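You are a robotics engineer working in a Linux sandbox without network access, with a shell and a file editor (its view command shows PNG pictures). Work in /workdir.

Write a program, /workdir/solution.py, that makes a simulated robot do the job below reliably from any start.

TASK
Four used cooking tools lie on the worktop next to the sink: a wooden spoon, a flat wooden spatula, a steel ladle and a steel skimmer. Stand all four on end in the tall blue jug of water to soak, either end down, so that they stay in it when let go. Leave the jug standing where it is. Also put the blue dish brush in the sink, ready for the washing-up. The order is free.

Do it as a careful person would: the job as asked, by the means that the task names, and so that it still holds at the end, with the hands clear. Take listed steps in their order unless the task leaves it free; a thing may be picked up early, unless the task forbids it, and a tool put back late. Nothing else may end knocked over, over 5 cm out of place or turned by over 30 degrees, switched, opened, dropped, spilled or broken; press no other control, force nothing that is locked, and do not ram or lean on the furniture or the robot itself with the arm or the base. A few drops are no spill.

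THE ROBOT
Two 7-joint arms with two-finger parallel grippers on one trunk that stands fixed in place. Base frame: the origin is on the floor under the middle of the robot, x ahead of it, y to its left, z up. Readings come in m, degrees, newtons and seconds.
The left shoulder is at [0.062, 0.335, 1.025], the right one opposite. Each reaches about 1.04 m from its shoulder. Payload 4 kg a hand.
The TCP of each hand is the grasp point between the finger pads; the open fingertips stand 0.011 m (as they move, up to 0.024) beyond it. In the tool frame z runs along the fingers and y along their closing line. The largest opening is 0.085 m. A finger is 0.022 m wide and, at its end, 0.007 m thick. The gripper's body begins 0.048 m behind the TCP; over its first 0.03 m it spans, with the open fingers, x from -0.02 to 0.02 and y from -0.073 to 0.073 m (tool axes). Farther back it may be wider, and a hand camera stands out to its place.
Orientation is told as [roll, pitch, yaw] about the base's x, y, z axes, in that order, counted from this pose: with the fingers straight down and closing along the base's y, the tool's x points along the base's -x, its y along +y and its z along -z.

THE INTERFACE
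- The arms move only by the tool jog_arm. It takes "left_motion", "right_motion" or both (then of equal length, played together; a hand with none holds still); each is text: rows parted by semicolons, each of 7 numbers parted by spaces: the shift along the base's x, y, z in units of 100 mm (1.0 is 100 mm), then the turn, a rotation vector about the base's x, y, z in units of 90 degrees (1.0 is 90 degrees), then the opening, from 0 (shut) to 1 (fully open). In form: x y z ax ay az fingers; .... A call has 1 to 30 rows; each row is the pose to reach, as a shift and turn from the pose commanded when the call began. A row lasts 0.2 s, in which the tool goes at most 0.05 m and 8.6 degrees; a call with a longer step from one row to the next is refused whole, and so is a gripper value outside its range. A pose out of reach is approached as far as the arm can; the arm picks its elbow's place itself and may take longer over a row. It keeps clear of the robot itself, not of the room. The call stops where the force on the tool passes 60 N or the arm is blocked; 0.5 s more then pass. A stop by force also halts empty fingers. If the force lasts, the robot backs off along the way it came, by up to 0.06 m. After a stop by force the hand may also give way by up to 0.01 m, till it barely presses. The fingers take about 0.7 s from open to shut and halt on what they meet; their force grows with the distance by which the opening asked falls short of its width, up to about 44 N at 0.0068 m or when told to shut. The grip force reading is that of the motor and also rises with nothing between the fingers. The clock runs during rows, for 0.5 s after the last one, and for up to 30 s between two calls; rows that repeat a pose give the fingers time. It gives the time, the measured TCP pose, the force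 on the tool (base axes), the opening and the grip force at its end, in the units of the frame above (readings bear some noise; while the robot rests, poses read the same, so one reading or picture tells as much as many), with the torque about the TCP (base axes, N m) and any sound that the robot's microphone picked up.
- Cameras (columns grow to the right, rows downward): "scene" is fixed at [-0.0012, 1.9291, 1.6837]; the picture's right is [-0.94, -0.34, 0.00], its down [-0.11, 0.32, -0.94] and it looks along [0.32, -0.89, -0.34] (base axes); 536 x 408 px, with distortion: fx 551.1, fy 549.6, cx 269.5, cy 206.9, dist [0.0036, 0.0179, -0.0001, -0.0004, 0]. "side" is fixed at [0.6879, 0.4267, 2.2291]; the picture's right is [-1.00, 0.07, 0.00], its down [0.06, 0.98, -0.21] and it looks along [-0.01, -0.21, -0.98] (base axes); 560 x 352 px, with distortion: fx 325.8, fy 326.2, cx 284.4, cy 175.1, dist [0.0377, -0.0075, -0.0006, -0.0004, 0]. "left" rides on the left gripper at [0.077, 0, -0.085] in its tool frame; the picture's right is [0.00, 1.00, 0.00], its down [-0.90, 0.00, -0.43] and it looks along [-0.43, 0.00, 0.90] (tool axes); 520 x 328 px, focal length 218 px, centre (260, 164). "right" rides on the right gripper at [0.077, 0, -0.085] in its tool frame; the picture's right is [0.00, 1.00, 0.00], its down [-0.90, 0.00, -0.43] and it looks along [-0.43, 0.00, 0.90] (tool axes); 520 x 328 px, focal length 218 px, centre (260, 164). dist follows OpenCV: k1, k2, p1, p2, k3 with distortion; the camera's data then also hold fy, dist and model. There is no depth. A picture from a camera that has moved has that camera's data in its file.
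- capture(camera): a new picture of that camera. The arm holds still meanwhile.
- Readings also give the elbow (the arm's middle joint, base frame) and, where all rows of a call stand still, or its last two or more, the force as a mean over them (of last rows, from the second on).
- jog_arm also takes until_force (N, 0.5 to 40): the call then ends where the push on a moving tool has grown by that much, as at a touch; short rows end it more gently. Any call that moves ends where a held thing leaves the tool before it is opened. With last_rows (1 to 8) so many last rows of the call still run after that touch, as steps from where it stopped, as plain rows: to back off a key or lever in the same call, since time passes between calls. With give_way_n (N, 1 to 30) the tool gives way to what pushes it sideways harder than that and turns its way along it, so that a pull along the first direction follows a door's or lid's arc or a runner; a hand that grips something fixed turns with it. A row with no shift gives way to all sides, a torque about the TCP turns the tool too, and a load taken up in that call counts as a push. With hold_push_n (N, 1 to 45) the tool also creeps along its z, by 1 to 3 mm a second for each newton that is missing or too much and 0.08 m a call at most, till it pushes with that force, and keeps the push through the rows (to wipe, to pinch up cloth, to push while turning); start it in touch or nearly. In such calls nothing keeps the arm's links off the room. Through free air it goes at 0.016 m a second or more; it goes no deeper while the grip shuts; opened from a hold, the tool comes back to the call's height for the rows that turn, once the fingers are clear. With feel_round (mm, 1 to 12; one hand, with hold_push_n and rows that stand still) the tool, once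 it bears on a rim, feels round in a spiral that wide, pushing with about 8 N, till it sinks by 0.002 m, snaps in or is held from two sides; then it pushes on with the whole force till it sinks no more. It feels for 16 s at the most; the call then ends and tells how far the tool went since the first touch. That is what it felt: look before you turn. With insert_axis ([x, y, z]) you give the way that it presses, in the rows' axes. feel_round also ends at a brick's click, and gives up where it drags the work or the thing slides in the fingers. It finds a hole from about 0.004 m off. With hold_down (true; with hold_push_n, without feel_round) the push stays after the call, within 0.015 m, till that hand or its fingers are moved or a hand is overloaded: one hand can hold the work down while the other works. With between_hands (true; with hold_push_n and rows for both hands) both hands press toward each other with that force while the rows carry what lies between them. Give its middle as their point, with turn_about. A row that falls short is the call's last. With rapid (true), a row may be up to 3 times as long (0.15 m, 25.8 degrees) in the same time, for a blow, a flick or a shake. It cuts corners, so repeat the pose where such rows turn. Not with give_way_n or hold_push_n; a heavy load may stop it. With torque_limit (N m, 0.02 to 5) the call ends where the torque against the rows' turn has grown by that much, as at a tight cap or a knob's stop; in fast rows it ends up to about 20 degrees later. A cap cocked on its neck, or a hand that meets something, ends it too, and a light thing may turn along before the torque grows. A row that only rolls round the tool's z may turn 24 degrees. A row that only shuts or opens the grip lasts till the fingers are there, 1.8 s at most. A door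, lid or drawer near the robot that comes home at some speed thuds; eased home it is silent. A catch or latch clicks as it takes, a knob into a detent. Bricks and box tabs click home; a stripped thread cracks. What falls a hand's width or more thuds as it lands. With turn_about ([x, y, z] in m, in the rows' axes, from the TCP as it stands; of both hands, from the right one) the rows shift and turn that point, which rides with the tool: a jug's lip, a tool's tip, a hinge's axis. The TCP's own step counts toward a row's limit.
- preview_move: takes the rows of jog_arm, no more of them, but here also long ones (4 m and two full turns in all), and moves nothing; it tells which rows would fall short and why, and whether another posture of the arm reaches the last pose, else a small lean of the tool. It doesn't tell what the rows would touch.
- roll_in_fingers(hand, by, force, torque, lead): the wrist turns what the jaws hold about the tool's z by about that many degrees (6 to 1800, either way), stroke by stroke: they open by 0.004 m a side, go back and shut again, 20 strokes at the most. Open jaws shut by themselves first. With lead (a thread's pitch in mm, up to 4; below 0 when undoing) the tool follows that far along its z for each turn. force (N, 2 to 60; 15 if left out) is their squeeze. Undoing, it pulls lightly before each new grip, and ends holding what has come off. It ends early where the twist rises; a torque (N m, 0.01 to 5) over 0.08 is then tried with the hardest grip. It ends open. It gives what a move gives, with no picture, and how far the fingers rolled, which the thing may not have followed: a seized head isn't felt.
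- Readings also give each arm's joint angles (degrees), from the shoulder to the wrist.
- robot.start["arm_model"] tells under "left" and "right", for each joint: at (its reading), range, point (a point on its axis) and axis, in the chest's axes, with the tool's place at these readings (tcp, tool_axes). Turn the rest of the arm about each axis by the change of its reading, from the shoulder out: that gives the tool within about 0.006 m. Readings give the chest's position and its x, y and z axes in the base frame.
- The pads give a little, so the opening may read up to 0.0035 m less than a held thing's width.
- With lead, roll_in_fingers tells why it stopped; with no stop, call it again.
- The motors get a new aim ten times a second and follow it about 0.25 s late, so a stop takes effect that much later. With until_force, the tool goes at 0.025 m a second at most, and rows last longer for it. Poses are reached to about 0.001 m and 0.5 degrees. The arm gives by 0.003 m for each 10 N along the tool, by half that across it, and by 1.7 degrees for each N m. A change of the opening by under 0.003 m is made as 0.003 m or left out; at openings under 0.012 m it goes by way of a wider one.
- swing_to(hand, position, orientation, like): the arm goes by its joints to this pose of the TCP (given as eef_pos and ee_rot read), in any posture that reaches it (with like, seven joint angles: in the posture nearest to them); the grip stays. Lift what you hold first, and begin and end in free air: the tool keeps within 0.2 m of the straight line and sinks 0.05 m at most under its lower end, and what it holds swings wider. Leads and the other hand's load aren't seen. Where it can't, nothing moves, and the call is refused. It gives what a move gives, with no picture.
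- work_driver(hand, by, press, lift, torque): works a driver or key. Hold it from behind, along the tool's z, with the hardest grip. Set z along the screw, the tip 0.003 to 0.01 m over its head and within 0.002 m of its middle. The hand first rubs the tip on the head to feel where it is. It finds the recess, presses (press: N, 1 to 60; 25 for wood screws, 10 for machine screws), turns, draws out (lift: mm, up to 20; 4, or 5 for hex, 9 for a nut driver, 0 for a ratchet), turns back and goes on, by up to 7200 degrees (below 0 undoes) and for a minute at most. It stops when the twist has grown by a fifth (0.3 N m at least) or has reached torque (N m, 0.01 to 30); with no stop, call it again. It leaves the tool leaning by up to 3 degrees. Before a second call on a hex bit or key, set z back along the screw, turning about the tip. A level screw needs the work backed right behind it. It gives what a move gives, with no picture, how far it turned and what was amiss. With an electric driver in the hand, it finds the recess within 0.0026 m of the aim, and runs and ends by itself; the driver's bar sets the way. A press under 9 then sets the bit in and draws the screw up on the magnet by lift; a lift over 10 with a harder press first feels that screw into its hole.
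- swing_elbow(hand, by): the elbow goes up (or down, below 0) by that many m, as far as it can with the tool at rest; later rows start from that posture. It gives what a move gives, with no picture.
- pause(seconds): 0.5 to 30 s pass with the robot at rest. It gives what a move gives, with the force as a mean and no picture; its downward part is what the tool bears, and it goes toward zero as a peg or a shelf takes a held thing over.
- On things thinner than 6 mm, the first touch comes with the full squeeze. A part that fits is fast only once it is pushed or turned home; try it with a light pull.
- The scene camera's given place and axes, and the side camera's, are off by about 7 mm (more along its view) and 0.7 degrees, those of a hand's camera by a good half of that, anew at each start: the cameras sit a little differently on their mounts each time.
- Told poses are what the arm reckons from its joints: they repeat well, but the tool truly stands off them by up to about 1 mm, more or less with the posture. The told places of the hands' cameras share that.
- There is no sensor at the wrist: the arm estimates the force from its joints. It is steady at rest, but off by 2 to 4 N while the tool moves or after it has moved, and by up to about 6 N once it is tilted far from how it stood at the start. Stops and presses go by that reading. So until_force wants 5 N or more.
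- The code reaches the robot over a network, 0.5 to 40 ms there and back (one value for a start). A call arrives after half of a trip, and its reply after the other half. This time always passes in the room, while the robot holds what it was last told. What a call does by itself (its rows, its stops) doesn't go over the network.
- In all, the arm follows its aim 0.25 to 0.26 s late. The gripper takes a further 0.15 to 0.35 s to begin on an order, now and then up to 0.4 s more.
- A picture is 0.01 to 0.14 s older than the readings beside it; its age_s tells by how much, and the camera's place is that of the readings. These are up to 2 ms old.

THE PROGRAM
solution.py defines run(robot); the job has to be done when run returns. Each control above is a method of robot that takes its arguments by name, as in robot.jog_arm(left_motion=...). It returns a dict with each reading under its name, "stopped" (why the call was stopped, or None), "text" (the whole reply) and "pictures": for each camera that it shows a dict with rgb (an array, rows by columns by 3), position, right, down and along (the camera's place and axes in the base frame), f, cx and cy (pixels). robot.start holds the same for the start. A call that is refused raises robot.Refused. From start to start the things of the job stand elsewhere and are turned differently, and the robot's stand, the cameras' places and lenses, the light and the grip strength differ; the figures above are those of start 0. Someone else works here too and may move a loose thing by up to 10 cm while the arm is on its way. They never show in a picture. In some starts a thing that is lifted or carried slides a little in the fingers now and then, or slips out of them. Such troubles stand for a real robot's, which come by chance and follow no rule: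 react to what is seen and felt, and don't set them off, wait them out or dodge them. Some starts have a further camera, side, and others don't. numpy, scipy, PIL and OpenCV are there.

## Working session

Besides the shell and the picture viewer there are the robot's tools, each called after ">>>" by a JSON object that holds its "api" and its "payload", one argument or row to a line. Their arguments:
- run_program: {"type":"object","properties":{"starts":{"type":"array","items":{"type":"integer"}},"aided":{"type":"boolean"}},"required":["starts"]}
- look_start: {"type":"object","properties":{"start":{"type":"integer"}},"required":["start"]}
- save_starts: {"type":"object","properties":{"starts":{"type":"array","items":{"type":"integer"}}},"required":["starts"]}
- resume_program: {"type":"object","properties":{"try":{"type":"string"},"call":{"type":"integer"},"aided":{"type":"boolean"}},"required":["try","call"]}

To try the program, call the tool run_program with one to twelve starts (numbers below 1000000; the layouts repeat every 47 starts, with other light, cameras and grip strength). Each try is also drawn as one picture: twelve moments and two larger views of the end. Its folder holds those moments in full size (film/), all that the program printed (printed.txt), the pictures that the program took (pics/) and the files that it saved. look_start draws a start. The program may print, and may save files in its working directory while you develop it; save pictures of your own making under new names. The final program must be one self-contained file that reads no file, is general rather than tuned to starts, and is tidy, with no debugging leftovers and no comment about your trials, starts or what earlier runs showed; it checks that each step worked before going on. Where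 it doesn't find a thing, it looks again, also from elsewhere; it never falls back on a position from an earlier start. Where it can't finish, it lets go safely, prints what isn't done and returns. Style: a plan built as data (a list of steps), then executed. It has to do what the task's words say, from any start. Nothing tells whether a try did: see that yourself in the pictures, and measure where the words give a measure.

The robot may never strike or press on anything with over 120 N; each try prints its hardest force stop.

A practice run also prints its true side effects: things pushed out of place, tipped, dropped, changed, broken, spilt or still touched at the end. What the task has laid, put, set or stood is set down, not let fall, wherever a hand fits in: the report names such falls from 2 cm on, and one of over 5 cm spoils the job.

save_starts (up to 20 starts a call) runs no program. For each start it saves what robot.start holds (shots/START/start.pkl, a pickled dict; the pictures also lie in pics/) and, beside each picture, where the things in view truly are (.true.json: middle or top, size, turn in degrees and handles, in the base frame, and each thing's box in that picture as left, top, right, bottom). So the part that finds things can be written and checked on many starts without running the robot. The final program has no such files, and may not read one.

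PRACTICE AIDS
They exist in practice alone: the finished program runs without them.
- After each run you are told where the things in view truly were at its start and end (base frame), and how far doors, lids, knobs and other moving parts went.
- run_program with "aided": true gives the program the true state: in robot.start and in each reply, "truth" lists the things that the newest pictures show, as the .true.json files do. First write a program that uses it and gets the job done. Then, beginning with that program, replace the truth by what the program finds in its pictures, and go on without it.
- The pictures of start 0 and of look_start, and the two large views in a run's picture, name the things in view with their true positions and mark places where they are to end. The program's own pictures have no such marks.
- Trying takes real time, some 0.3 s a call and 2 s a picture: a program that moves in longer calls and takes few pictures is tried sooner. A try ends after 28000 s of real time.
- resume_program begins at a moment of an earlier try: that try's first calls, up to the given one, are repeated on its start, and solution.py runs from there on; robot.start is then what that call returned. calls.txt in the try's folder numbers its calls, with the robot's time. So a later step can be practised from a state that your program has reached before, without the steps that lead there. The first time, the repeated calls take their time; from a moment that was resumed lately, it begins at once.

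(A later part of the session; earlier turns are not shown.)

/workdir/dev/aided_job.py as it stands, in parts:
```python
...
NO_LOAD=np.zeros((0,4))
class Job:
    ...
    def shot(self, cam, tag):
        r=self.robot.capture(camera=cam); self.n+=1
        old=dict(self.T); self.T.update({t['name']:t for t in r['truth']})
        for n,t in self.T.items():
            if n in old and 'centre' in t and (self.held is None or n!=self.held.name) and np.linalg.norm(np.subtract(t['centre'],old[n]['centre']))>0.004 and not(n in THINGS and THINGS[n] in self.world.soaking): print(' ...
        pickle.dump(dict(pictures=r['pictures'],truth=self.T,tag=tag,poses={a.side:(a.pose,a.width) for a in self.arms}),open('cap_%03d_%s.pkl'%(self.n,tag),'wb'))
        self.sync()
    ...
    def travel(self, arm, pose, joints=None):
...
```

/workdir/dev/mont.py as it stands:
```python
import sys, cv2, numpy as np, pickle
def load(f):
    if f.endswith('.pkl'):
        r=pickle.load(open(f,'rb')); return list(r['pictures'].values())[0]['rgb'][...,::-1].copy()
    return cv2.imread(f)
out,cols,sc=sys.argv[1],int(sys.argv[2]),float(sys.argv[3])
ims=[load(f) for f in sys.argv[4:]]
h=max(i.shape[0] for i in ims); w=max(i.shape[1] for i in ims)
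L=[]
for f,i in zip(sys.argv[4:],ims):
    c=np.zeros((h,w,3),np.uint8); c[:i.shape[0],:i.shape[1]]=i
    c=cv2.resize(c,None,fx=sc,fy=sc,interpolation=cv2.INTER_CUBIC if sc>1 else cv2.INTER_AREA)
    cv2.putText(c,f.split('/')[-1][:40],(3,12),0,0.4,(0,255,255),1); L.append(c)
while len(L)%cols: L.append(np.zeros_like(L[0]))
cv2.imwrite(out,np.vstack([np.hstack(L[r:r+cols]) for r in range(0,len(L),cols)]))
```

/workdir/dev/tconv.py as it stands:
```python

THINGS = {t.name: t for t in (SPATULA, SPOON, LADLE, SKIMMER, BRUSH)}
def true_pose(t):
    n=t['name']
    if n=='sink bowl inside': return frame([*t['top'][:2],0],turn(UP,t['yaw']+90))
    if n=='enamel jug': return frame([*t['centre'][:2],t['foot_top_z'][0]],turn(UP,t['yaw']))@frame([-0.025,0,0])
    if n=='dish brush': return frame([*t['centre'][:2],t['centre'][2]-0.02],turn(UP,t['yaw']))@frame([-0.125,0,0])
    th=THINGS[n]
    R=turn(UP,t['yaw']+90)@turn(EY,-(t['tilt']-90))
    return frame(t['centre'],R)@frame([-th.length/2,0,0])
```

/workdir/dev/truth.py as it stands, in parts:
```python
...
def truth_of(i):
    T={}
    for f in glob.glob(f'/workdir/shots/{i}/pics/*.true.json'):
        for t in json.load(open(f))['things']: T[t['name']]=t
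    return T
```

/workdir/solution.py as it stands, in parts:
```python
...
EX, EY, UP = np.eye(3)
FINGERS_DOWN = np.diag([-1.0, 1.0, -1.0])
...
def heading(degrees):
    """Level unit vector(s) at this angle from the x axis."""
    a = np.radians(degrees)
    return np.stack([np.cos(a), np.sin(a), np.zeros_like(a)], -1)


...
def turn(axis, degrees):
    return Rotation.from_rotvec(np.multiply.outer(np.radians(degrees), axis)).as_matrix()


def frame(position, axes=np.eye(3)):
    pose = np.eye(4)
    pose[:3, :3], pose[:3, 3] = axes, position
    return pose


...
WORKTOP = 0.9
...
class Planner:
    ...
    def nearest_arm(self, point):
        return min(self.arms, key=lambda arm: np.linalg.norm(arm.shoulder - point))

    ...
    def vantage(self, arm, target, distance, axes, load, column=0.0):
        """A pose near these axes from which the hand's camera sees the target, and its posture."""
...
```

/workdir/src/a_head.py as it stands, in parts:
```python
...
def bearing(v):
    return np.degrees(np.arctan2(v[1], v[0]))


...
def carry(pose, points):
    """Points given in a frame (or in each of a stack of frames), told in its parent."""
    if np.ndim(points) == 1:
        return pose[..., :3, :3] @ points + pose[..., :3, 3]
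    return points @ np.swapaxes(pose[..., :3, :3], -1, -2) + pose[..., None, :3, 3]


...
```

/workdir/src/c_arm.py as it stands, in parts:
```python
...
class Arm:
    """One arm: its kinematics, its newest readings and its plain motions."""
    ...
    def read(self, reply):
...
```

```bash
cd /workdir; ls runs runs/009_start9 | head -100; cat runs/009_start9/printed.txt | cut -c1-260 | head -150; cat dev/plantest.py dev/base.py dev/truth.py
```

```text
runs:
003_start1
004_start1
005_start1
006_start1
007_start1
008_start1
009_start2
009_start9

runs/009_start9:
calls.txt
cap_001_look_spatula.pkl
cap_002_hover_spatula.pkl
cap_003_shut_spatula.pkl
cap_004_lift_spatula.pkl
cap_005_trouble.pkl
cap_006_look_spatula.pkl
cap_007_hover_spatula.pkl
cap_008_shut_spatula.pkl
cap_009_lift_spatula.pkl
cap_010_jugview_spatula.pkl
cap_011_entry_spatula.pkl
cap_012_mid_spatula.pkl
cap_013_lean_spatula.pkl
cap_014_after_spatula.pkl
cap_015_check_spatula.pkl
cap_016_look_ladle.pkl
cap_017_hover_ladle.pkl
cap_018_shut_ladle.pkl
cap_019_lift_ladle.pkl
cap_020_jugview_ladle.pkl
cap_021_entry_ladle.pkl
cap_022_mid_ladle.pkl
cap_023_lean_ladle.pkl
cap_024_after_ladle.pkl
cap_025_check_ladle.pkl
cap_026_look_skimmer.pkl
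cap_027_hover_skimmer.pkl
cap_028_shut_skimmer.pkl
cap_029_lift_skimmer.pkl
cap_030_jugview_skimmer.pkl
cap_031_trouble.pkl
cap_032_look_skimmer.pkl
cap_033_hover_skimmer.pkl
cap_034_shut_skimmer.pkl
cap_035_lift_skimmer.pkl
cap_036_trouble.pkl
cap_037_look_skimmer.pkl
cap_038_hover_skimmer.pkl
cap_039_shut_skimmer.pkl
cap_040_lift_skimmer.pkl
cap_041_overspot.pkl
cap_042_laid.pkl
cap_043_look_skimmer.pkl
cap_044_hover_skimmer.pkl
cap_045_shut_skimmer.pkl
cap_046_lift_skimmer.pkl
cap_047_trouble.pkl
cap_048_look_skimmer.pkl
cap_049_hover_skimmer.pkl
cap_050_shut_skimmer.pkl
cap_051_lift_skimmer.pkl
cap_052_trouble.pkl
cap_053_look_spoon.pkl
cap_054_hover_spoon.pkl
cap_055_shut_spoon.pkl
cap_056_lift_spoon.pkl
cap_057_trouble.pkl
cap_058_look_spoon.pkl
cap_059_hover_spoon.pkl
cap_060_shut_spoon.pkl
cap_061_lift_spoon.pkl
cap_062_jugview_spoon.pkl
cap_063_entry_spoon.pkl
cap_064_mid_spoon.pkl
cap_065_lean_spoon.pkl
cap_066_after_spoon.pkl
cap_067_check_spoon.pkl
cap_068_end.pkl
film
film.png
pics
printed.txt
solution.py
wooden spatula right (0.21500000000000002, 1, 0, 0, 0) 
   touch True [ 0.0006 -0.0002 -0.0019] [-0.8  1.3  2. ]
   shut [ 0.0002 -0.0001 -0.001 ] [-1.4  3.   3.6]
   hold shut_spatula off(mm, hand) [1. 0. 0.] tilt 89 w 0.012 51.5 t 26.1
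   glide stopped in row 7 (right hand): the held thing left the tool; the comma [-0.0003  0.0001  0.0077] 0.1 [-13.8  15.6  -2.4  99.7   0.6  64.6  56.4] [-1.6  0.4  1.2]
   hold lift_spatula off(mm, hand) [ -2. -27.  62.] tilt 89 w 0.0 41.5 t 27.8
TROUBLE lost
{'name': 'wooden spatula', 'centre': [0.39, -0.432, 0.904], 'size': [0.056, 0.004, 0.32], 'yaw': -46.0, 'tilt': 89, 'foot_top_z': [0.9, 0.907]}
wooden spatula right (0.21500000000000002, 1, 0, 0, 0) 
   touch True [ 0.0001 -0.0008 -0.0018] [-0.4  0.4  3. ]
   shut [ 0.0001 -0.0008 -0.0011] [-1.3  0.4  4.9]
   hold shut_spatula off(mm, hand) [-1.  0.  0.] tilt 89 w 0.012 51.5 t 40.8
   hold lift_spatula off(mm, hand) [-0.  0.  0.] tilt 89 w 0.012 52.0 t 42.7
   hold jugview_spatula off(mm, hand) [-0. -0.  1.] tilt 154 w 0.012 51.9 t 50.3
   plan lean az -20 lean 17 risk 0.0
   hold entry_spatula off(mm, hand) [-1. -1.  0.] tilt 180 w 0.012 51.9 t 55.3
   hold mid_spatula off(mm, hand) [-1. -0.  0.] tilt 179 w 0.012 51.6 t 61.4
   floor True [-0.0005  0.0001 -0.0029] [-6.9 -0.8  1.7]
   glide stopped in row 9 (right hand): the held thing left the tool; the comma [ 0.0032 -0.0107 -0.0013] 3.0 [-36.7  29.1  24.4 104.7  17.8 -32.2 -30. ] [-8.5  1.1  0.2]
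   hold lean_spatula off(mm, hand) [-7.  6. 14.] tilt 156 w 0.0 42.2 t 73.4
   drop 0.0 jug [0.515, -0.882, 0.995] 79.0 0
     in jug wooden spatula az -21 rho 0.023 lean 24 yaw -108 [0.904, 1.199]
ladle right (0.22499999999999998, 1, 0, 0, 0) 
   shut [-0.0008 -0.      0.    ] [-1.2  0.3  3.1]
   hold shut_ladle off(mm, hand) [-0. -0. -0.] tilt 90 w 0.012 51.2 t 97.3
   hold lift_ladle off(mm, hand) [-1. -0.  0.] tilt 90 w 0.012 51.8 t 99.2
   hold jugview_ladle off(mm, hand) [-2. -0. -2.] tilt 152 w 0.012 52.3 t 105.5
   plan lean az 40 lean 17 risk 0.73
   hold entry_ladle off(mm, hand) [-12.  -0.   2.] tilt 177 w 0.012 51.7 t 112.5
   hold mid_ladle off(mm, hand) [-12.  -0.   2.] tilt 177 w 0.012 51.2 t 117.6
   floor True [-0.0001 -0.      0.0079] [-7.7 -0.2  0.1]
   hold lean_ladle off(mm, hand) [-13.  -0.   2.] tilt 161 w 0.012 52.0 t 128.7
   drop 0.006 jug [0.515, -0.882, 0.995] 79.0 0
     in jug wooden spatula az -8 rho 0.024 lean 23 yaw -107 [0.904, 1.201]
     in jug ladle az 53 rho 0.023 lean 23 yaw -76 [0.895, 1.208]
skimmer right (0.22499999999999998, 1, 0, 0, 0) 
   touch True [ 0.001  -0.0006 -0.0017] [-2.7  0.2  3.4]
   shut [ 0.0002 -0.0004 -0.0012] [-0.5 -0.4  6.1]
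   hold shut_skimmer off(mm, hand) [ 1.  0. -0.] tilt 90 w 0.012 51.8 t 157.7
   hold lift_skimmer off(mm, hand) [ 1. -0.  1.] tilt 90 w 0.012 51.2 t 159.6
   hold jugview_skimmer off(mm, hand) [1. 0. 0.] tilt 155 w 0.012 51.7 t 166.8
   plan lean az -60 lean 17 risk 1.05
TROUBLE swing: stopped (right hand): the held thing left the tool; the commanded pose is now the measured one
   MOVED skimmer [0.239, -0.82, 1.099] [0.297, -0.896, 0.902] -170.0 90 at trouble
{'name': 'skimmer', 'centre': [0.297, -0.896, 0.902], 'size': [0.096, 0.004, 0.338], 'yaw': -170.0, 'tilt': 90, 'foot_top_z': [0.9, 0.904]}
skimmer right (0.22499999999999998, 1, 0, 0, 0) 
   touch True [ 0.0004  0.     -0.002 ] [-0.4  2.2  4.6]
   shut [ 0.0002  0.0001 -0.0009] [-1.9  2.4  4.5]
   hold shut_skimmer off(mm, hand) [ 0. -1. -0.] tilt 90 w 0.012 51.9 t 190.9
   hold lift_skimmer off(mm, hand) [0. 0. 0.] tilt 90 w 0.012 51.8 t 192.8
TROUBLE swing: stopped (right hand): the held thing left the tool; the commanded pose is now the measured one
   MOVED skimmer [0.294, -0.887, 0.97] [0.289, -0.995, 0.902] -154.0 90 at trouble
{'name': 'skimmer', 'centre': [0.289, -0.995, 0.902], 'size': [0.096, 0.004, 0.338], 'yaw': -154.0, 'tilt': 90, 'foot_top_z': [0.9, 0.904]}
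skimmer right (0.15, 1, 0, 0, 0) relay
   touch True [ 0.      0.0007 -0.002 ] [-1.2  2.5  3.7]
   shut [ 0.      0.0005 -0.0009] [-1.3  0.4  4. ]
   hold shut_skimmer off(mm, hand) [ 0. -1.  0.] tilt 90 w 0.012 52.0 t 217.1
   hold lift_skimmer off(mm, hand) [ 0. -1. -1.] tilt 90 w 0.012 52.1 t 219.1
   hold overspot off(mm, hand) [-0.  0.  0.] tilt 90 w 0.012 52.1 t 221.4
   MOVED skimmer [0.267, -0.861, 0.973] [0.267, -0.862, 0.902] -154.0 90 at laid
skimmer right (0.22499999999999998, 1, 0, 0, 0) 
   touch True [-0.0002  0.0002 -0.0019] [-1.8 -0.1  5. ]
   shut [-0.0004  0.0004 -0.001 ] [-2.   0.   5.1]
   hold shut_skimmer off(mm, hand) [-1. -1.  0.] tilt 90 w 0.012 52.1 t 243.9
   hold lift_skimmer off(mm, hand) [-1.  0. -0.] tilt 90 w 0.012 51.8 t 245.8
   refused [-64.   48.   12.9  43.2  -9.5  89.6   9. ] [ -8.3386  -7.8569  60.979  123.1172  23.1896  -4.2011 -14.7732]
TROUBLE swing: stopped in row 3 (right hand): the held thing left the tool; the commanded pose is now the measured one
   MOVED skimmer [0.267, -0.862, 0.971] [0.266, -0.873, 0.902] -155.0 90 at trouble
{'name': 'skimmer', 'centre': [0.266, -0.873, 0.902], 'size': [0.096, 0.004, 0.338], 'yaw': -155.0, 'tilt': 90, 'foot_top_z': [0.9, 0.904]}
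skimmer right (0.22499999999999998, 1, 0, 0, 0) 
   touch True [-0.0001  0.0005 -0.0018] [-2.1  0.4  4. ]
   shut [-0.0002  0.0006 -0.0009] [-1.5  1.   5.4]
   hold shut_skimmer off(mm, hand) [0. 0. 0.] tilt 90 w 0.012 51.6 t 260.9
   hold lift_skimmer off(mm, hand) [-0.  0.  0.] tilt 90 w 0.012 51.7 t 262.8
   refused [-64.8  49.7  13.3  39.4 -10.   91.5   8.4] [ -8.3386  -7.8569  60.979  123.1172  23.1896  -4.2011 -14.7732]
TROUBLE swing: stopped in row 16 (right hand): the held thing left the tool; the commanded pose is now the measured one
   MOVED skimmer [0.266, -0.873, 0.971] [0.189, -1.117, 0.552] 55.0 67 at trouble
{'name': 'skimmer', 'centre': [0.189, -1.117, 0.552], 'size': [0.096, 0.004, 0.338], 'yaw': 55.0, 'tilt': 67, 'foot_top_z': [0.445, 0.66]}
   MOVED skimmer [0.189, -1.117, 0.552] [0.04, -1.142, 0.002] 19.0 90 at look_spoon
wooden spoon right (0.21300000000000002, 1, 0, 0, 0) 
   touch True [ 0.0001 -0.0001 -0.0021] [-0.8  0.3  4.2]
   shut [ 0.0002  0.0003 -0.001 ] [-1.1  0.5  6. ]
   hold shut_spoon off(mm, hand) [-0.  0.  0.] tilt 91 w 0.012 51.3 t 283.4
   hold lift_spoon off(mm, hand) [ 0. -0.  0.] tilt 91 w 0.012 51.8 t 285.3
   refused [-13.7  31.2  -1.1  73.9   0.6  74.8  57.5] [ -8.3386  -7.8569  60.979  123.1172  23.1896  -4.2011 -14.7732]
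TROUBLE swing: stopped in row 18 (right hand): the held thing left the tool; the commanded pose is now the measured one
   MOVED wooden spoon [0.527, -0.488, 0.972] [0.375, -0.806, 0.914] 86.0 90 at trouble
{'name': 'wooden spoon', 'centre': [0.375, -0.806, 0.914], 'size': [0.05, 0.01, 0.31], 'yaw': 86.0, 'tilt': 90, 'foot_top_z': [0.901, 0.927]}
   MOVED wooden spoon [0.375, -0.806, 0.914] [0.374, -0.81, 0.904] 83.0 91 at look_spoon
wooden spoon right (0.21300000000000002, 1, 0, 0, 0) 
   touch True [ 0.0004  0.0004 -0.0018] [-2.2  2.3  4.4]
   shut [-0.     -0.0002 -0.001 ] [-2.   2.9  6.8]
   hold shut_spoon off(mm, hand) [ 0.  0. -0.] tilt 91 w 0.012 51.8 t 309.4
   hold lift_spoon off(mm, hand) [0. 0. 8.] tilt 83 w 0.012 51.3 t 311.3
   hold jugview_spoon off(mm, hand) [ 0. -0. 14.] tilt 13 w 0.012 52.2 t 319.9
   plan lean az -60 lean 17 risk 0.99
   hold entry_spoon off(mm, hand) [-3. -0. 10.] tilt 8 w 0.012 51.7 t 326.8
   hold mid_spoon off(mm, hand) [-4.  0.  6.] tilt 3 w 0.012 51.7 t 332.2
   floor True [-0.0004 -0.0003  0.0004] [-6.3 -0.2  2.6]
   hold lean_spoon off(mm, hand) [-3.  0.  3.] tilt 16 w 0.012 51.9 t 343.9
   drop 0.006 jug [0.515, -0.882, 0.995] 79.0 0
     in jug wooden spatula az -16 rho 0.029 lean 20 yaw -117 [0.901, 1.21]
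     in jug ladle az 85 rho 0.025 lean 22 yaw -53 [0.896, 1.209]
     in jug wooden spoon az -49 rho 0.022 lean 159 yaw -121 [0.901, 1.2]
import sys,time; sys.path.insert(0,'/workdir/dev')
from truth import *
for f in ('src/a_head.py','src/b_shapes.py','src/c_arm.py','src/d_world.py','src/e_plan.py','dev/tconv.py'): exec(open('/workdir/'+f).read())
np.set_printoptions(precision=3,suppress=True,linewidth=200)
class F: pass
for i in map(int,sys.argv[1:]):
    r=F(); r.start=pickle.load(open(f'/workdir/shots/{i}/start.pkl','rb')); T=truth_of(i)
    arms=[Arm(r,'left'),Arm(r,'right')]; w=World(); w.kitchen=true_pose(T['sink bowl inside']); w.jug=true_pose(T['enamel jug'])
    w.lying={th:true_pose(T[n]) for n,th in THINGS.items()}; P=Planner(w,arms)
    out=[]; t0=time.time()
    for th in (BRUSH,SPATULA,LADLE,SKIMMER,SPOON):
        s=th.name.split()[-1]+':'
        try:
            for k in range(3):
                g,pose=P.next_move(th); s+=' %s(%.2f %d p%d r%d s%d c%.1f)'%(g.arm.side[0],*g.way,g.cost)
                if pose is None: break
                w.lying[th]=pose@g.hold; s+='>'
            del w.lying[th]
            if th is not BRUSH:
                ps=P.insertion(g.arm,th,g.hold); fin=ps[-1]@g.hold; d=heading(bearing(fin[:3,0]))
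                s+=' [a%d g%d l%d r%.1f]'%(wrap(bearing(d)-bearing(w.jug[:3,3]-g.arm.shoulder)),wrap(bearing(ps[2][:3,2])-bearing(w.jug[:3,3]-g.arm.shoulder)),round(np.degrees(np.arccos(fin[2,0]))),P.insertion_risk(th,g.hold,ps))
                w.soaking[th]=frame(w.jug[:3,3]+JUG_FLOOR*UP-0.036*d,turn(np.cross(UP,d),23)@np.c_[UP,np.cross(-d,UP),-d])
        except Trouble as e: s+=' FAIL'; w.lying.pop(th,None)
        out.append(s)
    print(i,'r=%.2f'%min(np.linalg.norm((w.jug[:3,3]-a.shoulder)[:2]) for a in arms),'%.0fs'%(time.time()-t0),' | '.join(out),flush=True)
import numpy as np, pickle, time
from scipy.spatial.transform import Rotation as Rot
R0 = np.diag([-1.0, 1.0, -1.0])
def rpy2R(r): return Rot.from_euler('xyz', r, degrees=True).as_matrix() @ R0
def pose(rd, h): return np.array(rd[h+'_eef_pos']), rpy2R(rd[h+'_ee_rot'])
class Bot:
    def __init__(s, robot):
        s.r = robot; s.rd = robot.start; s.open = {'left':1.0,'right':1.0}; s.n=0
    def go(s, h, p=None, R=None, o=None, step=0.04, ang=7, **kw):
        p0, Ra = pose(s.rd, h)
        p = p0 if p is None else np.array(p, float); R = Ra if R is None else R
        if o is not None: s.open[h] = o
        while True:
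            d = p - p0; w = Rot.from_matrix(R @ Ra.T).as_rotvec()
            n = int(max(1, np.ceil(np.linalg.norm(d)/step), np.ceil(np.degrees(np.linalg.norm(w))/ang)))
            m = min(n, 30)
            rows = '; '.join(' '.join('%.4f' % v for v in [*(d*k/n*10), *(w*k/n/(np.pi/2)), s.open[h]]) for k in range(1, m+1))
            s.rd = s.r.jog_arm(**{h+'_motion': rows}, **kw)
            if m == n or s.rd['stopped']: break
            p0, Ra = pose(s.rd, h)
        pp, RR = pose(s.rd, h)
        print(h, 'to', np.round(p,3), 'err', np.round(pp-p,4), 'ang', round(np.degrees(Rot.from_matrix(R@RR.T).magnitude()),1), s.rd['stopped'], s.rd[h+'_joint angles'], 'F', s.rd[h+'_wrist_force'], 'w', s.rd[h+'_gripper_width'], s.rd[h+'_grasp_force'], 't', s.rd['t'], list(s.rd.get('pictures',{})))
        return s.rd
    def cap(s, c, name=None):
        r = s.r.capture(camera=c)
        s.n += 1
        pickle.dump(r, open('cap_%s.pkl' % (name or s.n), 'wb'))
        return r
import json, glob, pickle
def truth_of(i):
    T={}
    for f in glob.glob(f'/workdir/shots/{i}/pics/*.true.json'):
        for t in json.load(open(f))['things']: T[t['name']]=t
    return T
```

View /workdir/start0/pics/000_scene.png

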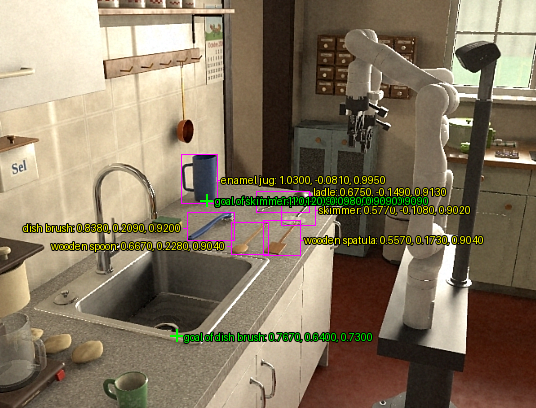

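View /workdir/start0/pics/000_side.png

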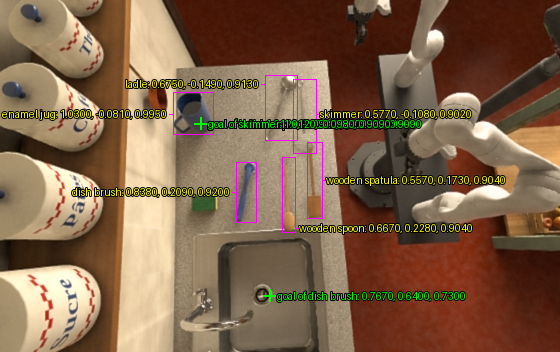

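```bash
cd /workdir; grep -E "hold|TROUBLE|right|left" runs/009_start2/printed.txt | cut -c1-150; for r in 005 006 007 008; do echo == $r; grep -E "hold|TROUBLE" runs/${r}_start1/printed.txt | cut -c1-120 | head -30; done
```

```text
wooden spatula right (0.21500000000000002, 1, 0, 0, 0) 
   hold shut_spatula off(mm, hand) [-0.  0. -0.] tilt 89 w 0.0119 48.9 t 16.5
   hold lift_spatula off(mm, hand) [ 0. -0.  0.] tilt 89 w 0.0119 48.7 t 18.4
   hold jugview_spatula off(mm, hand) [-1.  0. -0.] tilt 154 w 0.0119 48.9 t 27.2
   hold entry_spatula off(mm, hand) [-0.  0.  0.] tilt 180 w 0.0119 49.1 t 31.5
   hold mid_spatula off(mm, hand) [-0.  0.  0.] tilt 180 w 0.0119 49.1 t 37.0
   hold lean_spatula off(mm, hand) [-0. -0.  0.] tilt 163 w 0.0119 48.2 t 50.0
ladle right (0.22499999999999998, 1, 0, 0, 0) 
   hold shut_ladle off(mm, hand) [ 0.  0. -0.] tilt 90 w 0.0119 49.1 t 75.5
   hold lift_ladle off(mm, hand) [ 0. -0.  0.] tilt 90 w 0.0119 48.9 t 77.4
   hold jugview_ladle off(mm, hand) [-0.  0.  0.] tilt 155 w 0.0119 49.0 t 84.8
   hold entry_ladle off(mm, hand) [-1. -1. -0.] tilt 180 w 0.0119 48.6 t 92.3
   hold mid_ladle off(mm, hand) [-1.  0.  0.] tilt 180 w 0.0119 49.3 t 98.4
   hold lean_ladle off(mm, hand) [-1. -0.  0.] tilt 163 w 0.0119 48.3 t 111.5
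skimmer right (0.22499999999999998, 1, 0, 0, 0) 
   hold shut_skimmer off(mm, hand) [-0.  0.  0.] tilt 90 w 0.0119 48.5 t 141.9
   hold lift_skimmer off(mm, hand) [-0.  0.  0.] tilt 90 w 0.0119 48.7 t 143.8
   hold jugview_skimmer off(mm, hand) [-1.  0. -0.] tilt 155 w 0.0119 49.0 t 151.3
   hold entry_skimmer off(mm, hand) [-1.  1.  1.] tilt 180 w 0.0119 48.9 t 155.5
   hold mid_skimmer off(mm, hand) [-1. -0.  0.] tilt 179 w 0.0119 48.4 t 161.0
   hold lean_skimmer off(mm, hand) [-0. -0. -1.] tilt 163 w 0.0119 49.0 t 173.6
wooden spoon right (0.21300000000000002, 1, 10, -4, 0) 
   hold shut_spoon off(mm, hand) [-0. -0.  0.] tilt 91 w 0.0119 49.0 t 203.1
   hold lift_spoon off(mm, hand) [-0. -0.  0.] tilt 91 w 0.0119 49.1 t 205.1
   hold jugview_spoon off(mm, hand) [-0. -0.  0.] tilt 146 w 0.0119 48.7 t 212.0
   hold entry_spoon off(mm, hand) [-1.  0. -0.] tilt 180 w 0.0119 49.2 t 220.5
   hold mid_spoon off(mm, hand) [-1.  1.  0.] tilt 180 w 0.0119 48.6 t 225.8
   hold lean_spoon off(mm, hand) [-0. -0. -3.] tilt 166 w 0.0119 49.0 t 238.2
== 005
   hold shut_brush off(mm, hand) [-43.   7. -35.] tilt 6 w 0.0 30.7 t 60.2
   hold lift_brush off(mm, hand) [-65.  10.  13.] tilt 4 w 0.0 30.8 t 62.1
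TROUBLE lost
   hold shut_brush off(mm, hand) [-0. -0.  0.] tilt 3 w 0.0185 43.5 t 76.0
   hold lift_brush off(mm, hand) [1. 0. 0.] tilt 3 w 0.0185 44.4 t 77.9
   hold oversink off(mm, hand) [-0. -0. -0.] tilt 3 w 0.0185 43.8 t 84.3
   hold insink off(mm, hand) [-1.  0.  0.] tilt 3 w 0.0185 43.9 t 93.2
   hold shut_spatula off(mm, hand) [ 0. -0. -0.] tilt 89 w 0.0118 43.9 t 121.7
   hold lift_spatula off(mm, hand) [ 0. -0.  1.] tilt 89 w 0.0118 43.8 t 123.7
TROUBLE swing: stopped (right hand): the held thing left the tool; the commanded pose is now the measured one
   hold shut_spatula off(mm, hand) [ 0.  0. -0.] tilt 91 w 0.0126 44.0 t 148.1
   hold lift_spatula off(mm, hand) [-0. -1. -0.] tilt 91 w 0.0126 43.9 t 150.0
   hold overspot off(mm, hand) [-0. -0. -1.] tilt 91 w 0.0126 44.0 t 151.6
   hold shut_spatula off(mm, hand) [0. 0. 0.] tilt 90 w 0.0 35.1 t 175.4
   hold lift_spatula off(mm, hand) [13. 10. 70.] tilt 90 w 0.0 35.2 t 177.3
TROUBLE lost
   hold shut_spatula off(mm, hand) [-0.  0. -0.] tilt 90 w 0.0 35.1 t 192.3
   hold lift_spatula off(mm, hand) [14. 10. 71.] tilt 90 w 0.0 35.8 t 194.2
TROUBLE lost
   hold shut_spatula off(mm, hand) [-1.  0. -0.] tilt 90 w 0.0118 44.0 t 208.5
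   hold lift_spatula off(mm, hand) [-5. 14. 63.] tilt 89 w 0.0 35.4 t 210.4
TROUBLE lost
   hold shut_ladle off(mm, hand) [-1.  1.  0.] tilt 90 w 0.0118 44.0 t 230.6
   hold lift_ladle off(mm, hand) [-0.  1.  0.] tilt 90 w 0.0118 43.8 t 232.6
   hold jugview_ladle off(mm, hand) [-0.  0. -0.] tilt 156 w 0.0118 44.1 t 239.7
TROUBLE it found no way there; nothing moved
== 006
== 007
== 008
```

```bash
cd /workdir; cut -c1-200 runs/009_start9/calls.txt | sed -n 1,30p; python3 dev/mont.py /tmp/m.png 3 1 runs/009_start9/cap_0{03,04,13,19,21,29,56,61,62}*.pkl
```

```text
1 1.2 s jog_arm
2 5.5 s swing_to
3 10.0 s swing_to
4 14.2 s swing_to
5 14.2 s capture
6 16.5 s jog_arm
7 19.6 s swing_to
8 19.6 s capture
9 21.2 s jog_arm
10 21.9 s jog_arm
11 24.4 s jog_arm
12 26.1 s jog_arm
13 26.1 s capture
14 27.8 s jog_arm
15 27.8 s capture
16 27.8 s capture
17 30.0 s jog_arm
18 31.2 s swing_to
19 31.2 s capture
20 33.1 s jog_arm
21 34.4 s swing_to
22 34.4 s capture
23 36.0 s jog_arm
24 36.6 s jog_arm
25 39.3 s jog_arm
26 40.8 s jog_arm
27 40.8 s capture
28 42.7 s jog_arm
29 42.7 s capture
30 50.3 s swing_to
```

View /tmp/m.png

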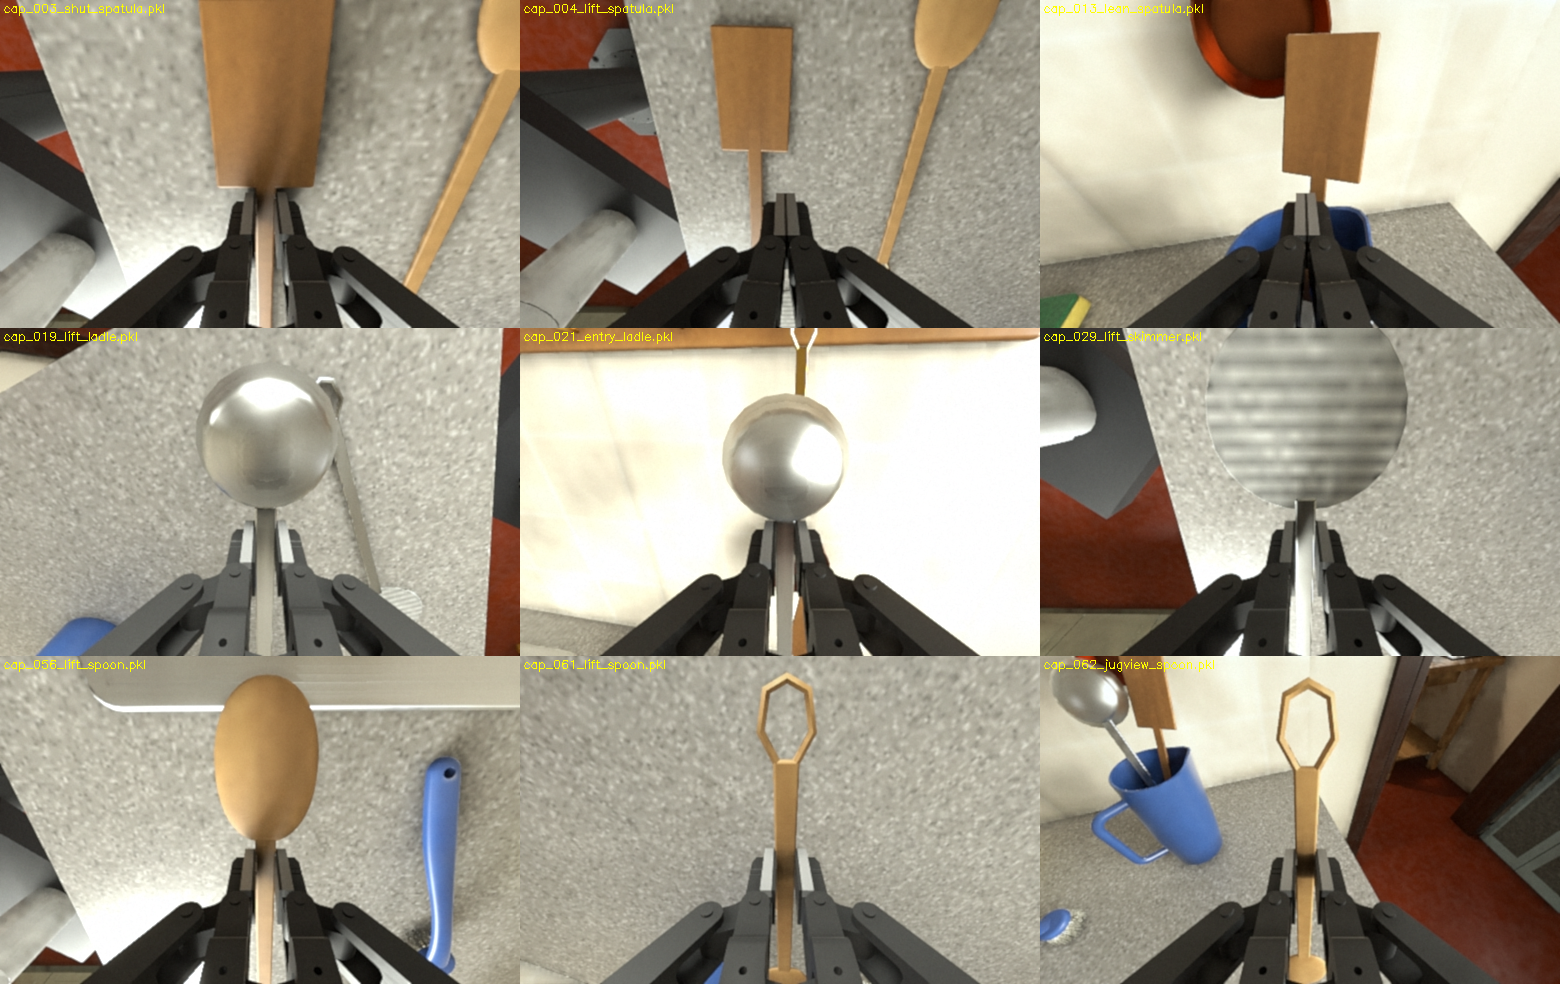

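```bash
cd /workdir; cat > dev/load.py <<'E'
import sys,time,glob,pickle; sys.path.insert(0,'/workdir/dev')
from truth import *
for f in sorted(glob.glob('/workdir/src/[a-g]_*.py'))+['/workdir/dev/tconv.py']: exec(compile(open(f).read(),f,'exec'))
np.set_printoptions(precision=3,suppress=True,linewidth=200)
class F: pass
def fake(i):
    r=F(); r.start=pickle.load(open(f'/workdir/shots/{i%47}/start.pkl','rb')); return r
E
cat > /tmp/t.py <<'E'
exec(open('/workdir/dev/load.py').read())
r=fake(0); a=Arm(r,'right'); print(a.limits.T); print({k:(v if k!='rgb' else v.shape) for k,v in r.start['pictures']['left'].items()}); print(r.start.keys())
for i in range(30):
    r=fake(i); T=truth_of(i); K=true_pose(T['sink bowl inside']); Ki=np.linalg.inv(K); arms=[Arm(r,s) for s in ('left','right')]
    sc=r.start['pictures']['scene']; j=true_pose(T['enamel jug'])
    print(i,'yaw',round(bearing(K[:3,0])),'sh',[carry(Ki,a.shoulder).round(2).tolist() for a in arms],'jug',carry(Ki,j[:3,3])[:2],'scene',carry(Ki,np.array(sc['position'])).round(2),round(sc['f']),'hf',round(r.start['pictures']['left']['f']),round(r.start['pictures']['right']['f']),r.start['pictures']['left']['rgb'].shape[:2],[round(x,2) for x in r.start['left_eef_pos']],[round(x,2) for x in r.start['right_eef_pos']])
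print([ (n,t.get('centre'),t.get('size')) for n,t in truth_of(0).items()])
E
python3 /tmp/t.py
```

```text
[[-175. -126. -175.    2. -175. -117. -175.]
 [ 175.  126.  175.  145.  175.  117.  175.]]
{'position': array([0.243, 0.196, 1.365]), 'right': array([-0.001,  1.   , -0.001]), 'down': array([0.902, 0.001, 0.431]), 'along': array([ 0.431, -0.   , -0.902]), 'f': 217.7, 'cx': 260.0, 'cy': 164.0, 'age_s': 0.04, 'rgb': (328, 520, 3)}
dict_keys(['stopped', 'text', 't', 'left_eef_pos', 'left_ee_rot', 'left_wrist_force', 'left_wrist_torque', 'left_gripper_width', 'left_grasp_force', 'left_joint angles', 'left_elbow', 'right_eef_pos', 'right_ee_rot', 'right_wrist_force', 'right_wrist_torque', 'right_gripper_width', 'right_grasp_force', 'right_joint angles', 'right_elbow', 'chest position', 'chest axes', 'pictures', 'arm_model'])
0 yaw 0 sh [[-0.71, -0.31, 1.02], [-0.71, -0.97, 1.02]] jug [ 0.245 -0.738] scene [-0.77  1.29  1.68] 551 hf 218 218 (328, 520) [0.32, 0.2, 1.28] [0.37, -0.34, 1.13]
1 yaw 0 sh [[-0.71, -0.11, 1.02], [-0.71, -0.77, 1.02]] jug [ 0.2   -0.757] scene [-0.65 -1.32  1.44] 417 hf 218 218 (328, 520) [0.37, 0.33, 1.13] [0.32, -0.2, 1.28]
2 yaw 0 sh [[-0.71, -0.11, 1.02], [-0.71, -0.77, 1.02]] jug [ 0.2   -0.696] scene [-0.4   0.69  1.47] 426 hf 218 218 (328, 520) [0.37, 0.34, 1.13] [0.33, -0.18, 1.28]
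3 yaw 0 sh [[-0.71, -0.06, 1.02], [-0.71, -0.72, 1.02]] jug [ 0.162 -0.752] scene [-0.42  0.75  1.32] 458 hf 218 218 (328, 520) [0.37, 0.34, 1.13] [0.3, -0.23, 1.28]
4 yaw 0 sh [[-0.76, -0.11, 1.02], [-0.76, -0.77, 1.02]] jug [ 0.165 -0.512] scene [-0.01 -1.46  1.5 ] 421 hf 218 218 (328, 520) [0.34, 0.16, 1.28] [0.37, -0.34, 1.13]
5 yaw 45 sh [[-0.49, -0.25, 1.02], [-0.96, -0.72, 1.02]] jug [ 0.262 -0.563] scene [-0.71 -1.75  1.64] 551 hf 218 218 (328, 520) [0.32, 0.44, 1.28] [0.37, -0.34, 1.13]
6 yaw 0 sh [[-0.71, -0.11, 1.02], [-0.71, -0.77, 1.02]] jug [ 0.112 -0.81 ] scene [-0.52 -1.69  1.69] 551 hf 218 218 (328, 520) [0.37, 0.34, 1.13] [0.32, -0.2, 1.28]
7 yaw 45 sh [[-0.54, -0.25, 1.02], [-1.01, -0.72, 1.02]] jug [ 0.162 -0.653] scene [-0.59  0.73  1.56] 457 hf 218 218 (328, 520) [0.32, 0.44, 1.28] [0.37, -0.34, 1.13]
8 yaw 0 sh [[-0.71, -0.16, 1.02], [-0.71, -0.82, 1.02]] jug [ 0.158 -0.832] scene [ 0.06 -1.45  1.5 ] 454 hf 218 218 (328, 520) [0.5, 0.33, 1.13] [0.33, -0.18, 1.28]
9 yaw -45 sh [[-1.01, -0.16, 1.02], [-0.54, -0.63, 1.02]] jug [ 0.184 -0.72 ] scene [-0.84  1.05  1.56] 551 hf 218 218 (328, 520) [0.37, 0.33, 1.13] [0.29, -0.36, 1.28]
10 yaw 0 sh [[-0.71, -0.11, 1.02], [-0.71, -0.77, 1.02]] jug [ 0.188 -0.632] scene [-0.4   0.73  1.29] 448 hf 218 218 (328, 520) [0.37, 0.34, 1.13] [0.34, -0.17, 1.28]
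11 yaw -45 sh [[-0.96, -0.26, 1.02], [-0.49, -0.73, 1.02]] jug [ 0.272 -0.628] scene [-0.28  0.81  1.39] 434 hf 218 218 (328, 520) [0.37, 0.34, 1.13] [0.32, -0.44, 1.28]
12 yaw 0 sh [[-0.71, -0.16, 1.02], [-0.71, -0.82, 1.02]] jug [ 0.17  -0.657] scene [-0.39  0.7   1.48] 428 hf 218 218 (328, 520) [0.37, 0.33, 1.13] [0.37, -0.34, 1.13]
13 yaw 0 sh [[-0.71, -0.11, 1.02], [-0.71, -0.77, 1.02]] jug [ 0.084 -0.862] scene [-0.8  -1.3   1.45] 474 hf 218 218 (328, 520) [0.37, 0.34, 1.13] [0.34, -0.16, 1.28]
14 yaw 0 sh [[-0.76, -0.16, 1.02], [-0.76, -0.82, 1.02]] jug [ 0.153 -0.621] scene [-0.25  0.75  1.43] 426 hf 218 218 (328, 520) [0.33, 0.18, 1.28] [0.37, -0.34, 1.13]
15 yaw 0 sh [[-0.71, -0.11, 1.02], [-0.71, -0.77, 1.02]] jug [ 0.169 -0.825] scene [-0.17  0.77  1.38] 427 hf 218 218 (328, 520) [0.37, 0.34, 1.13] [0.33, -0.18, 1.28]
16 yaw 0 sh [[-0.76, -0.06, 1.02], [-0.76, -0.72, 1.02]] jug [ 0.13  -0.688] scene [0.01 0.78 1.36] 427 hf 218 218 (328, 520) [0.37, 0.34, 1.13] [0.31, -0.22, 1.28]
17 yaw 0 sh [[-0.71, -0.06, 1.02], [-0.71, -0.72, 1.02]] jug [ 0.126 -0.514] scene [-0.66  0.6   1.3 ] 494 hf 218 218 (328, 520) [0.37, 0.33, 1.13] [0.34, -0.16, 1.28]
18 yaw 0 sh [[-0.71, -0.11, 1.02], [-0.71, -0.77, 1.02]] jug [ 0.159 -0.803] scene [0.03 0.73 1.46] 405 hf 218 218 (328, 520) [0.37, 0.33, 1.13] [0.34, -0.16, 1.28]
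19 yaw 0 sh [[-0.76, -0.16, 1.02], [-0.76, -0.82, 1.02]] jug [ 0.114 -0.675] scene [-0.45  0.69  1.52] 435 hf 218 218 (328, 520) [0.37, 0.34, 1.13] [0.33, -0.17, 1.28]
20 yaw 0 sh [[-0.71, -0.16, 1.02], [-0.71, -0.82, 1.02]] jug [ 0.15  -0.665] scene [-0.01  0.77  1.35] 426 hf 218 218 (328, 520) [0.37, 0.34, 1.13] [0.34, -0.17, 1.28]
21 yaw 0 sh [[-0.76, -0.11, 1.02], [-0.76, -0.77, 1.02]] jug [ 0.144 -0.514] scene [-0.35  0.68  1.55] 419 hf 218 218 (328, 520) [0.37, 0.33, 1.13] [0.37, -0.34, 1.13]
22 yaw 0 sh [[-0.71, -0.11, 1.02], [-0.71, -0.77, 1.02]] jug [ 0.161 -0.855] scene [ 0.15 -1.42  1.53] 498 hf 218 218 (328, 520) [0.37, 0.34, 1.13] [0.34, -0.17, 1.28]
23 yaw 0 sh [[-0.76, -0.16, 1.02], [-0.76, -0.82, 1.02]] jug [ 0.149 -0.762] scene [-0.26  0.78  1.3 ] 450 hf 218 218 (328, 520) [0.37, 0.34, 1.13] [0.37, -0.34, 1.13]
24 yaw 0 sh [[-0.71, -0.06, 1.02], [-0.71, -0.72, 1.02]] jug [ 0.088 -0.767] scene [-0.23  0.75  1.47] 422 hf 218 218 (328, 520) [0.37, 0.34, 1.13] [0.32, -0.19, 1.28]
25 yaw 0 sh [[-0.71, -0.06, 1.02], [-0.71, -0.72, 1.02]] jug [ 0.103 -0.762] scene [-0.78 -1.28  1.44] 450 hf 218 218 (328, 520) [0.37, 0.34, 1.13] [0.3, -0.22, 1.28]
26 yaw 0 sh [[-0.71, -0.16, 1.03], [-0.71, -0.82, 1.03]] jug [ 0.188 -0.811] scene [-0.55  0.63  1.44] 432 hf 218 218 (328, 520) [0.37, 0.34, 1.13] [0.34, -0.17, 1.28]
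27 yaw 0 sh [[-0.76, -0.16, 1.02], [-0.76, -0.82, 1.02]] jug [ 0.119 -0.624] scene [-0.27  0.69  1.54] 408 hf 218 218 (328, 520) [0.37, 0.34, 1.13] [0.37, -0.34, 1.13]
28 yaw 0 sh [[-0.71, -0.16, 1.02], [-0.71, -0.82, 1.02]] jug [ 0.179 -0.814] scene [0.01 0.77 1.33] 432 hf 218 218 (328, 520) [0.37, 0.34, 1.13] [0.34, -0.16, 1.28]
29 yaw 0 sh [[-0.71, -0.11, 1.02], [-0.71, -0.77, 1.02]] jug [ 0.124 -0.789] scene [-0.35  0.7   1.52] 421 hf 218 218 (328, 520) [0.37, 0.34, 1.13] [0.37, -0.34, 1.13]
[('wooden spoon', [0.667, 0.228, 0.904], [0.05, 0.01, 0.31]), ('enamel jug', [1.03, -0.081, 0.995], [0.149, 0.098, 0.19]), ('wooden spatula', [0.557, 0.173, 0.904], [0.056, 0.004, 0.32]), ('ladle', [0.675, -0.149, 0.913], [0.076, 0.026, 0.318]), ('skimmer', [0.577, -0.108, 0.902], [0.096, 0.004, 0.338]), ('dish brush', [0.838, 0.209, 0.92], [0.25, 0.05, 0.039]), ('sink bowl inside', None, [0.436, 0.346])]
```

```bash
cd /workdir; cat > dev/collect.py <<'E'
def facing(yaw,tilt):
    return turn(UP,yaw)@turn(EY,-tilt)@turn(UP,180)@FINGERS_DOWN
def run(robot):
    j=Job(robot); w=j.world
    for arm in j.arms:
        s=np.sign(arm.shoulder[1])
        j.travel(arm,frame(arm.shoulder*[1,1,0]+0.38*heading(0.)+1.33*UP,facing(0,62))); j.shot(arm.side,'far')
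    arm=j.planner.nearest_arm(w.jug[:3,3]); ky=bearing(w.kitchen[:3,0])
    for (x,y),yaw,d in (((-0.12,-0.78),-60,0.32),((0.0,-0.6),0,0.38),((-0.1,-0.42),60,0.32)):
        v=j.planner.vantage(arm,carry(w.kitchen,np.array([x,y,WORKTOP])),d,facing(ky+yaw,15),NO_LOAD)
        if v is None: print('no vantage',x,y); continue
        try: j.travel(arm,*v); j.shot(arm.side,'near')
        except Trouble as e: print(e)
    j.shot('scene','scene')
E
cat src/{a_head,b_shapes,c_arm,d_world,e_plan}.py dev/tconv.py dev/aided_job.py dev/collect.py > solution.py
```

```text
(no output)
```

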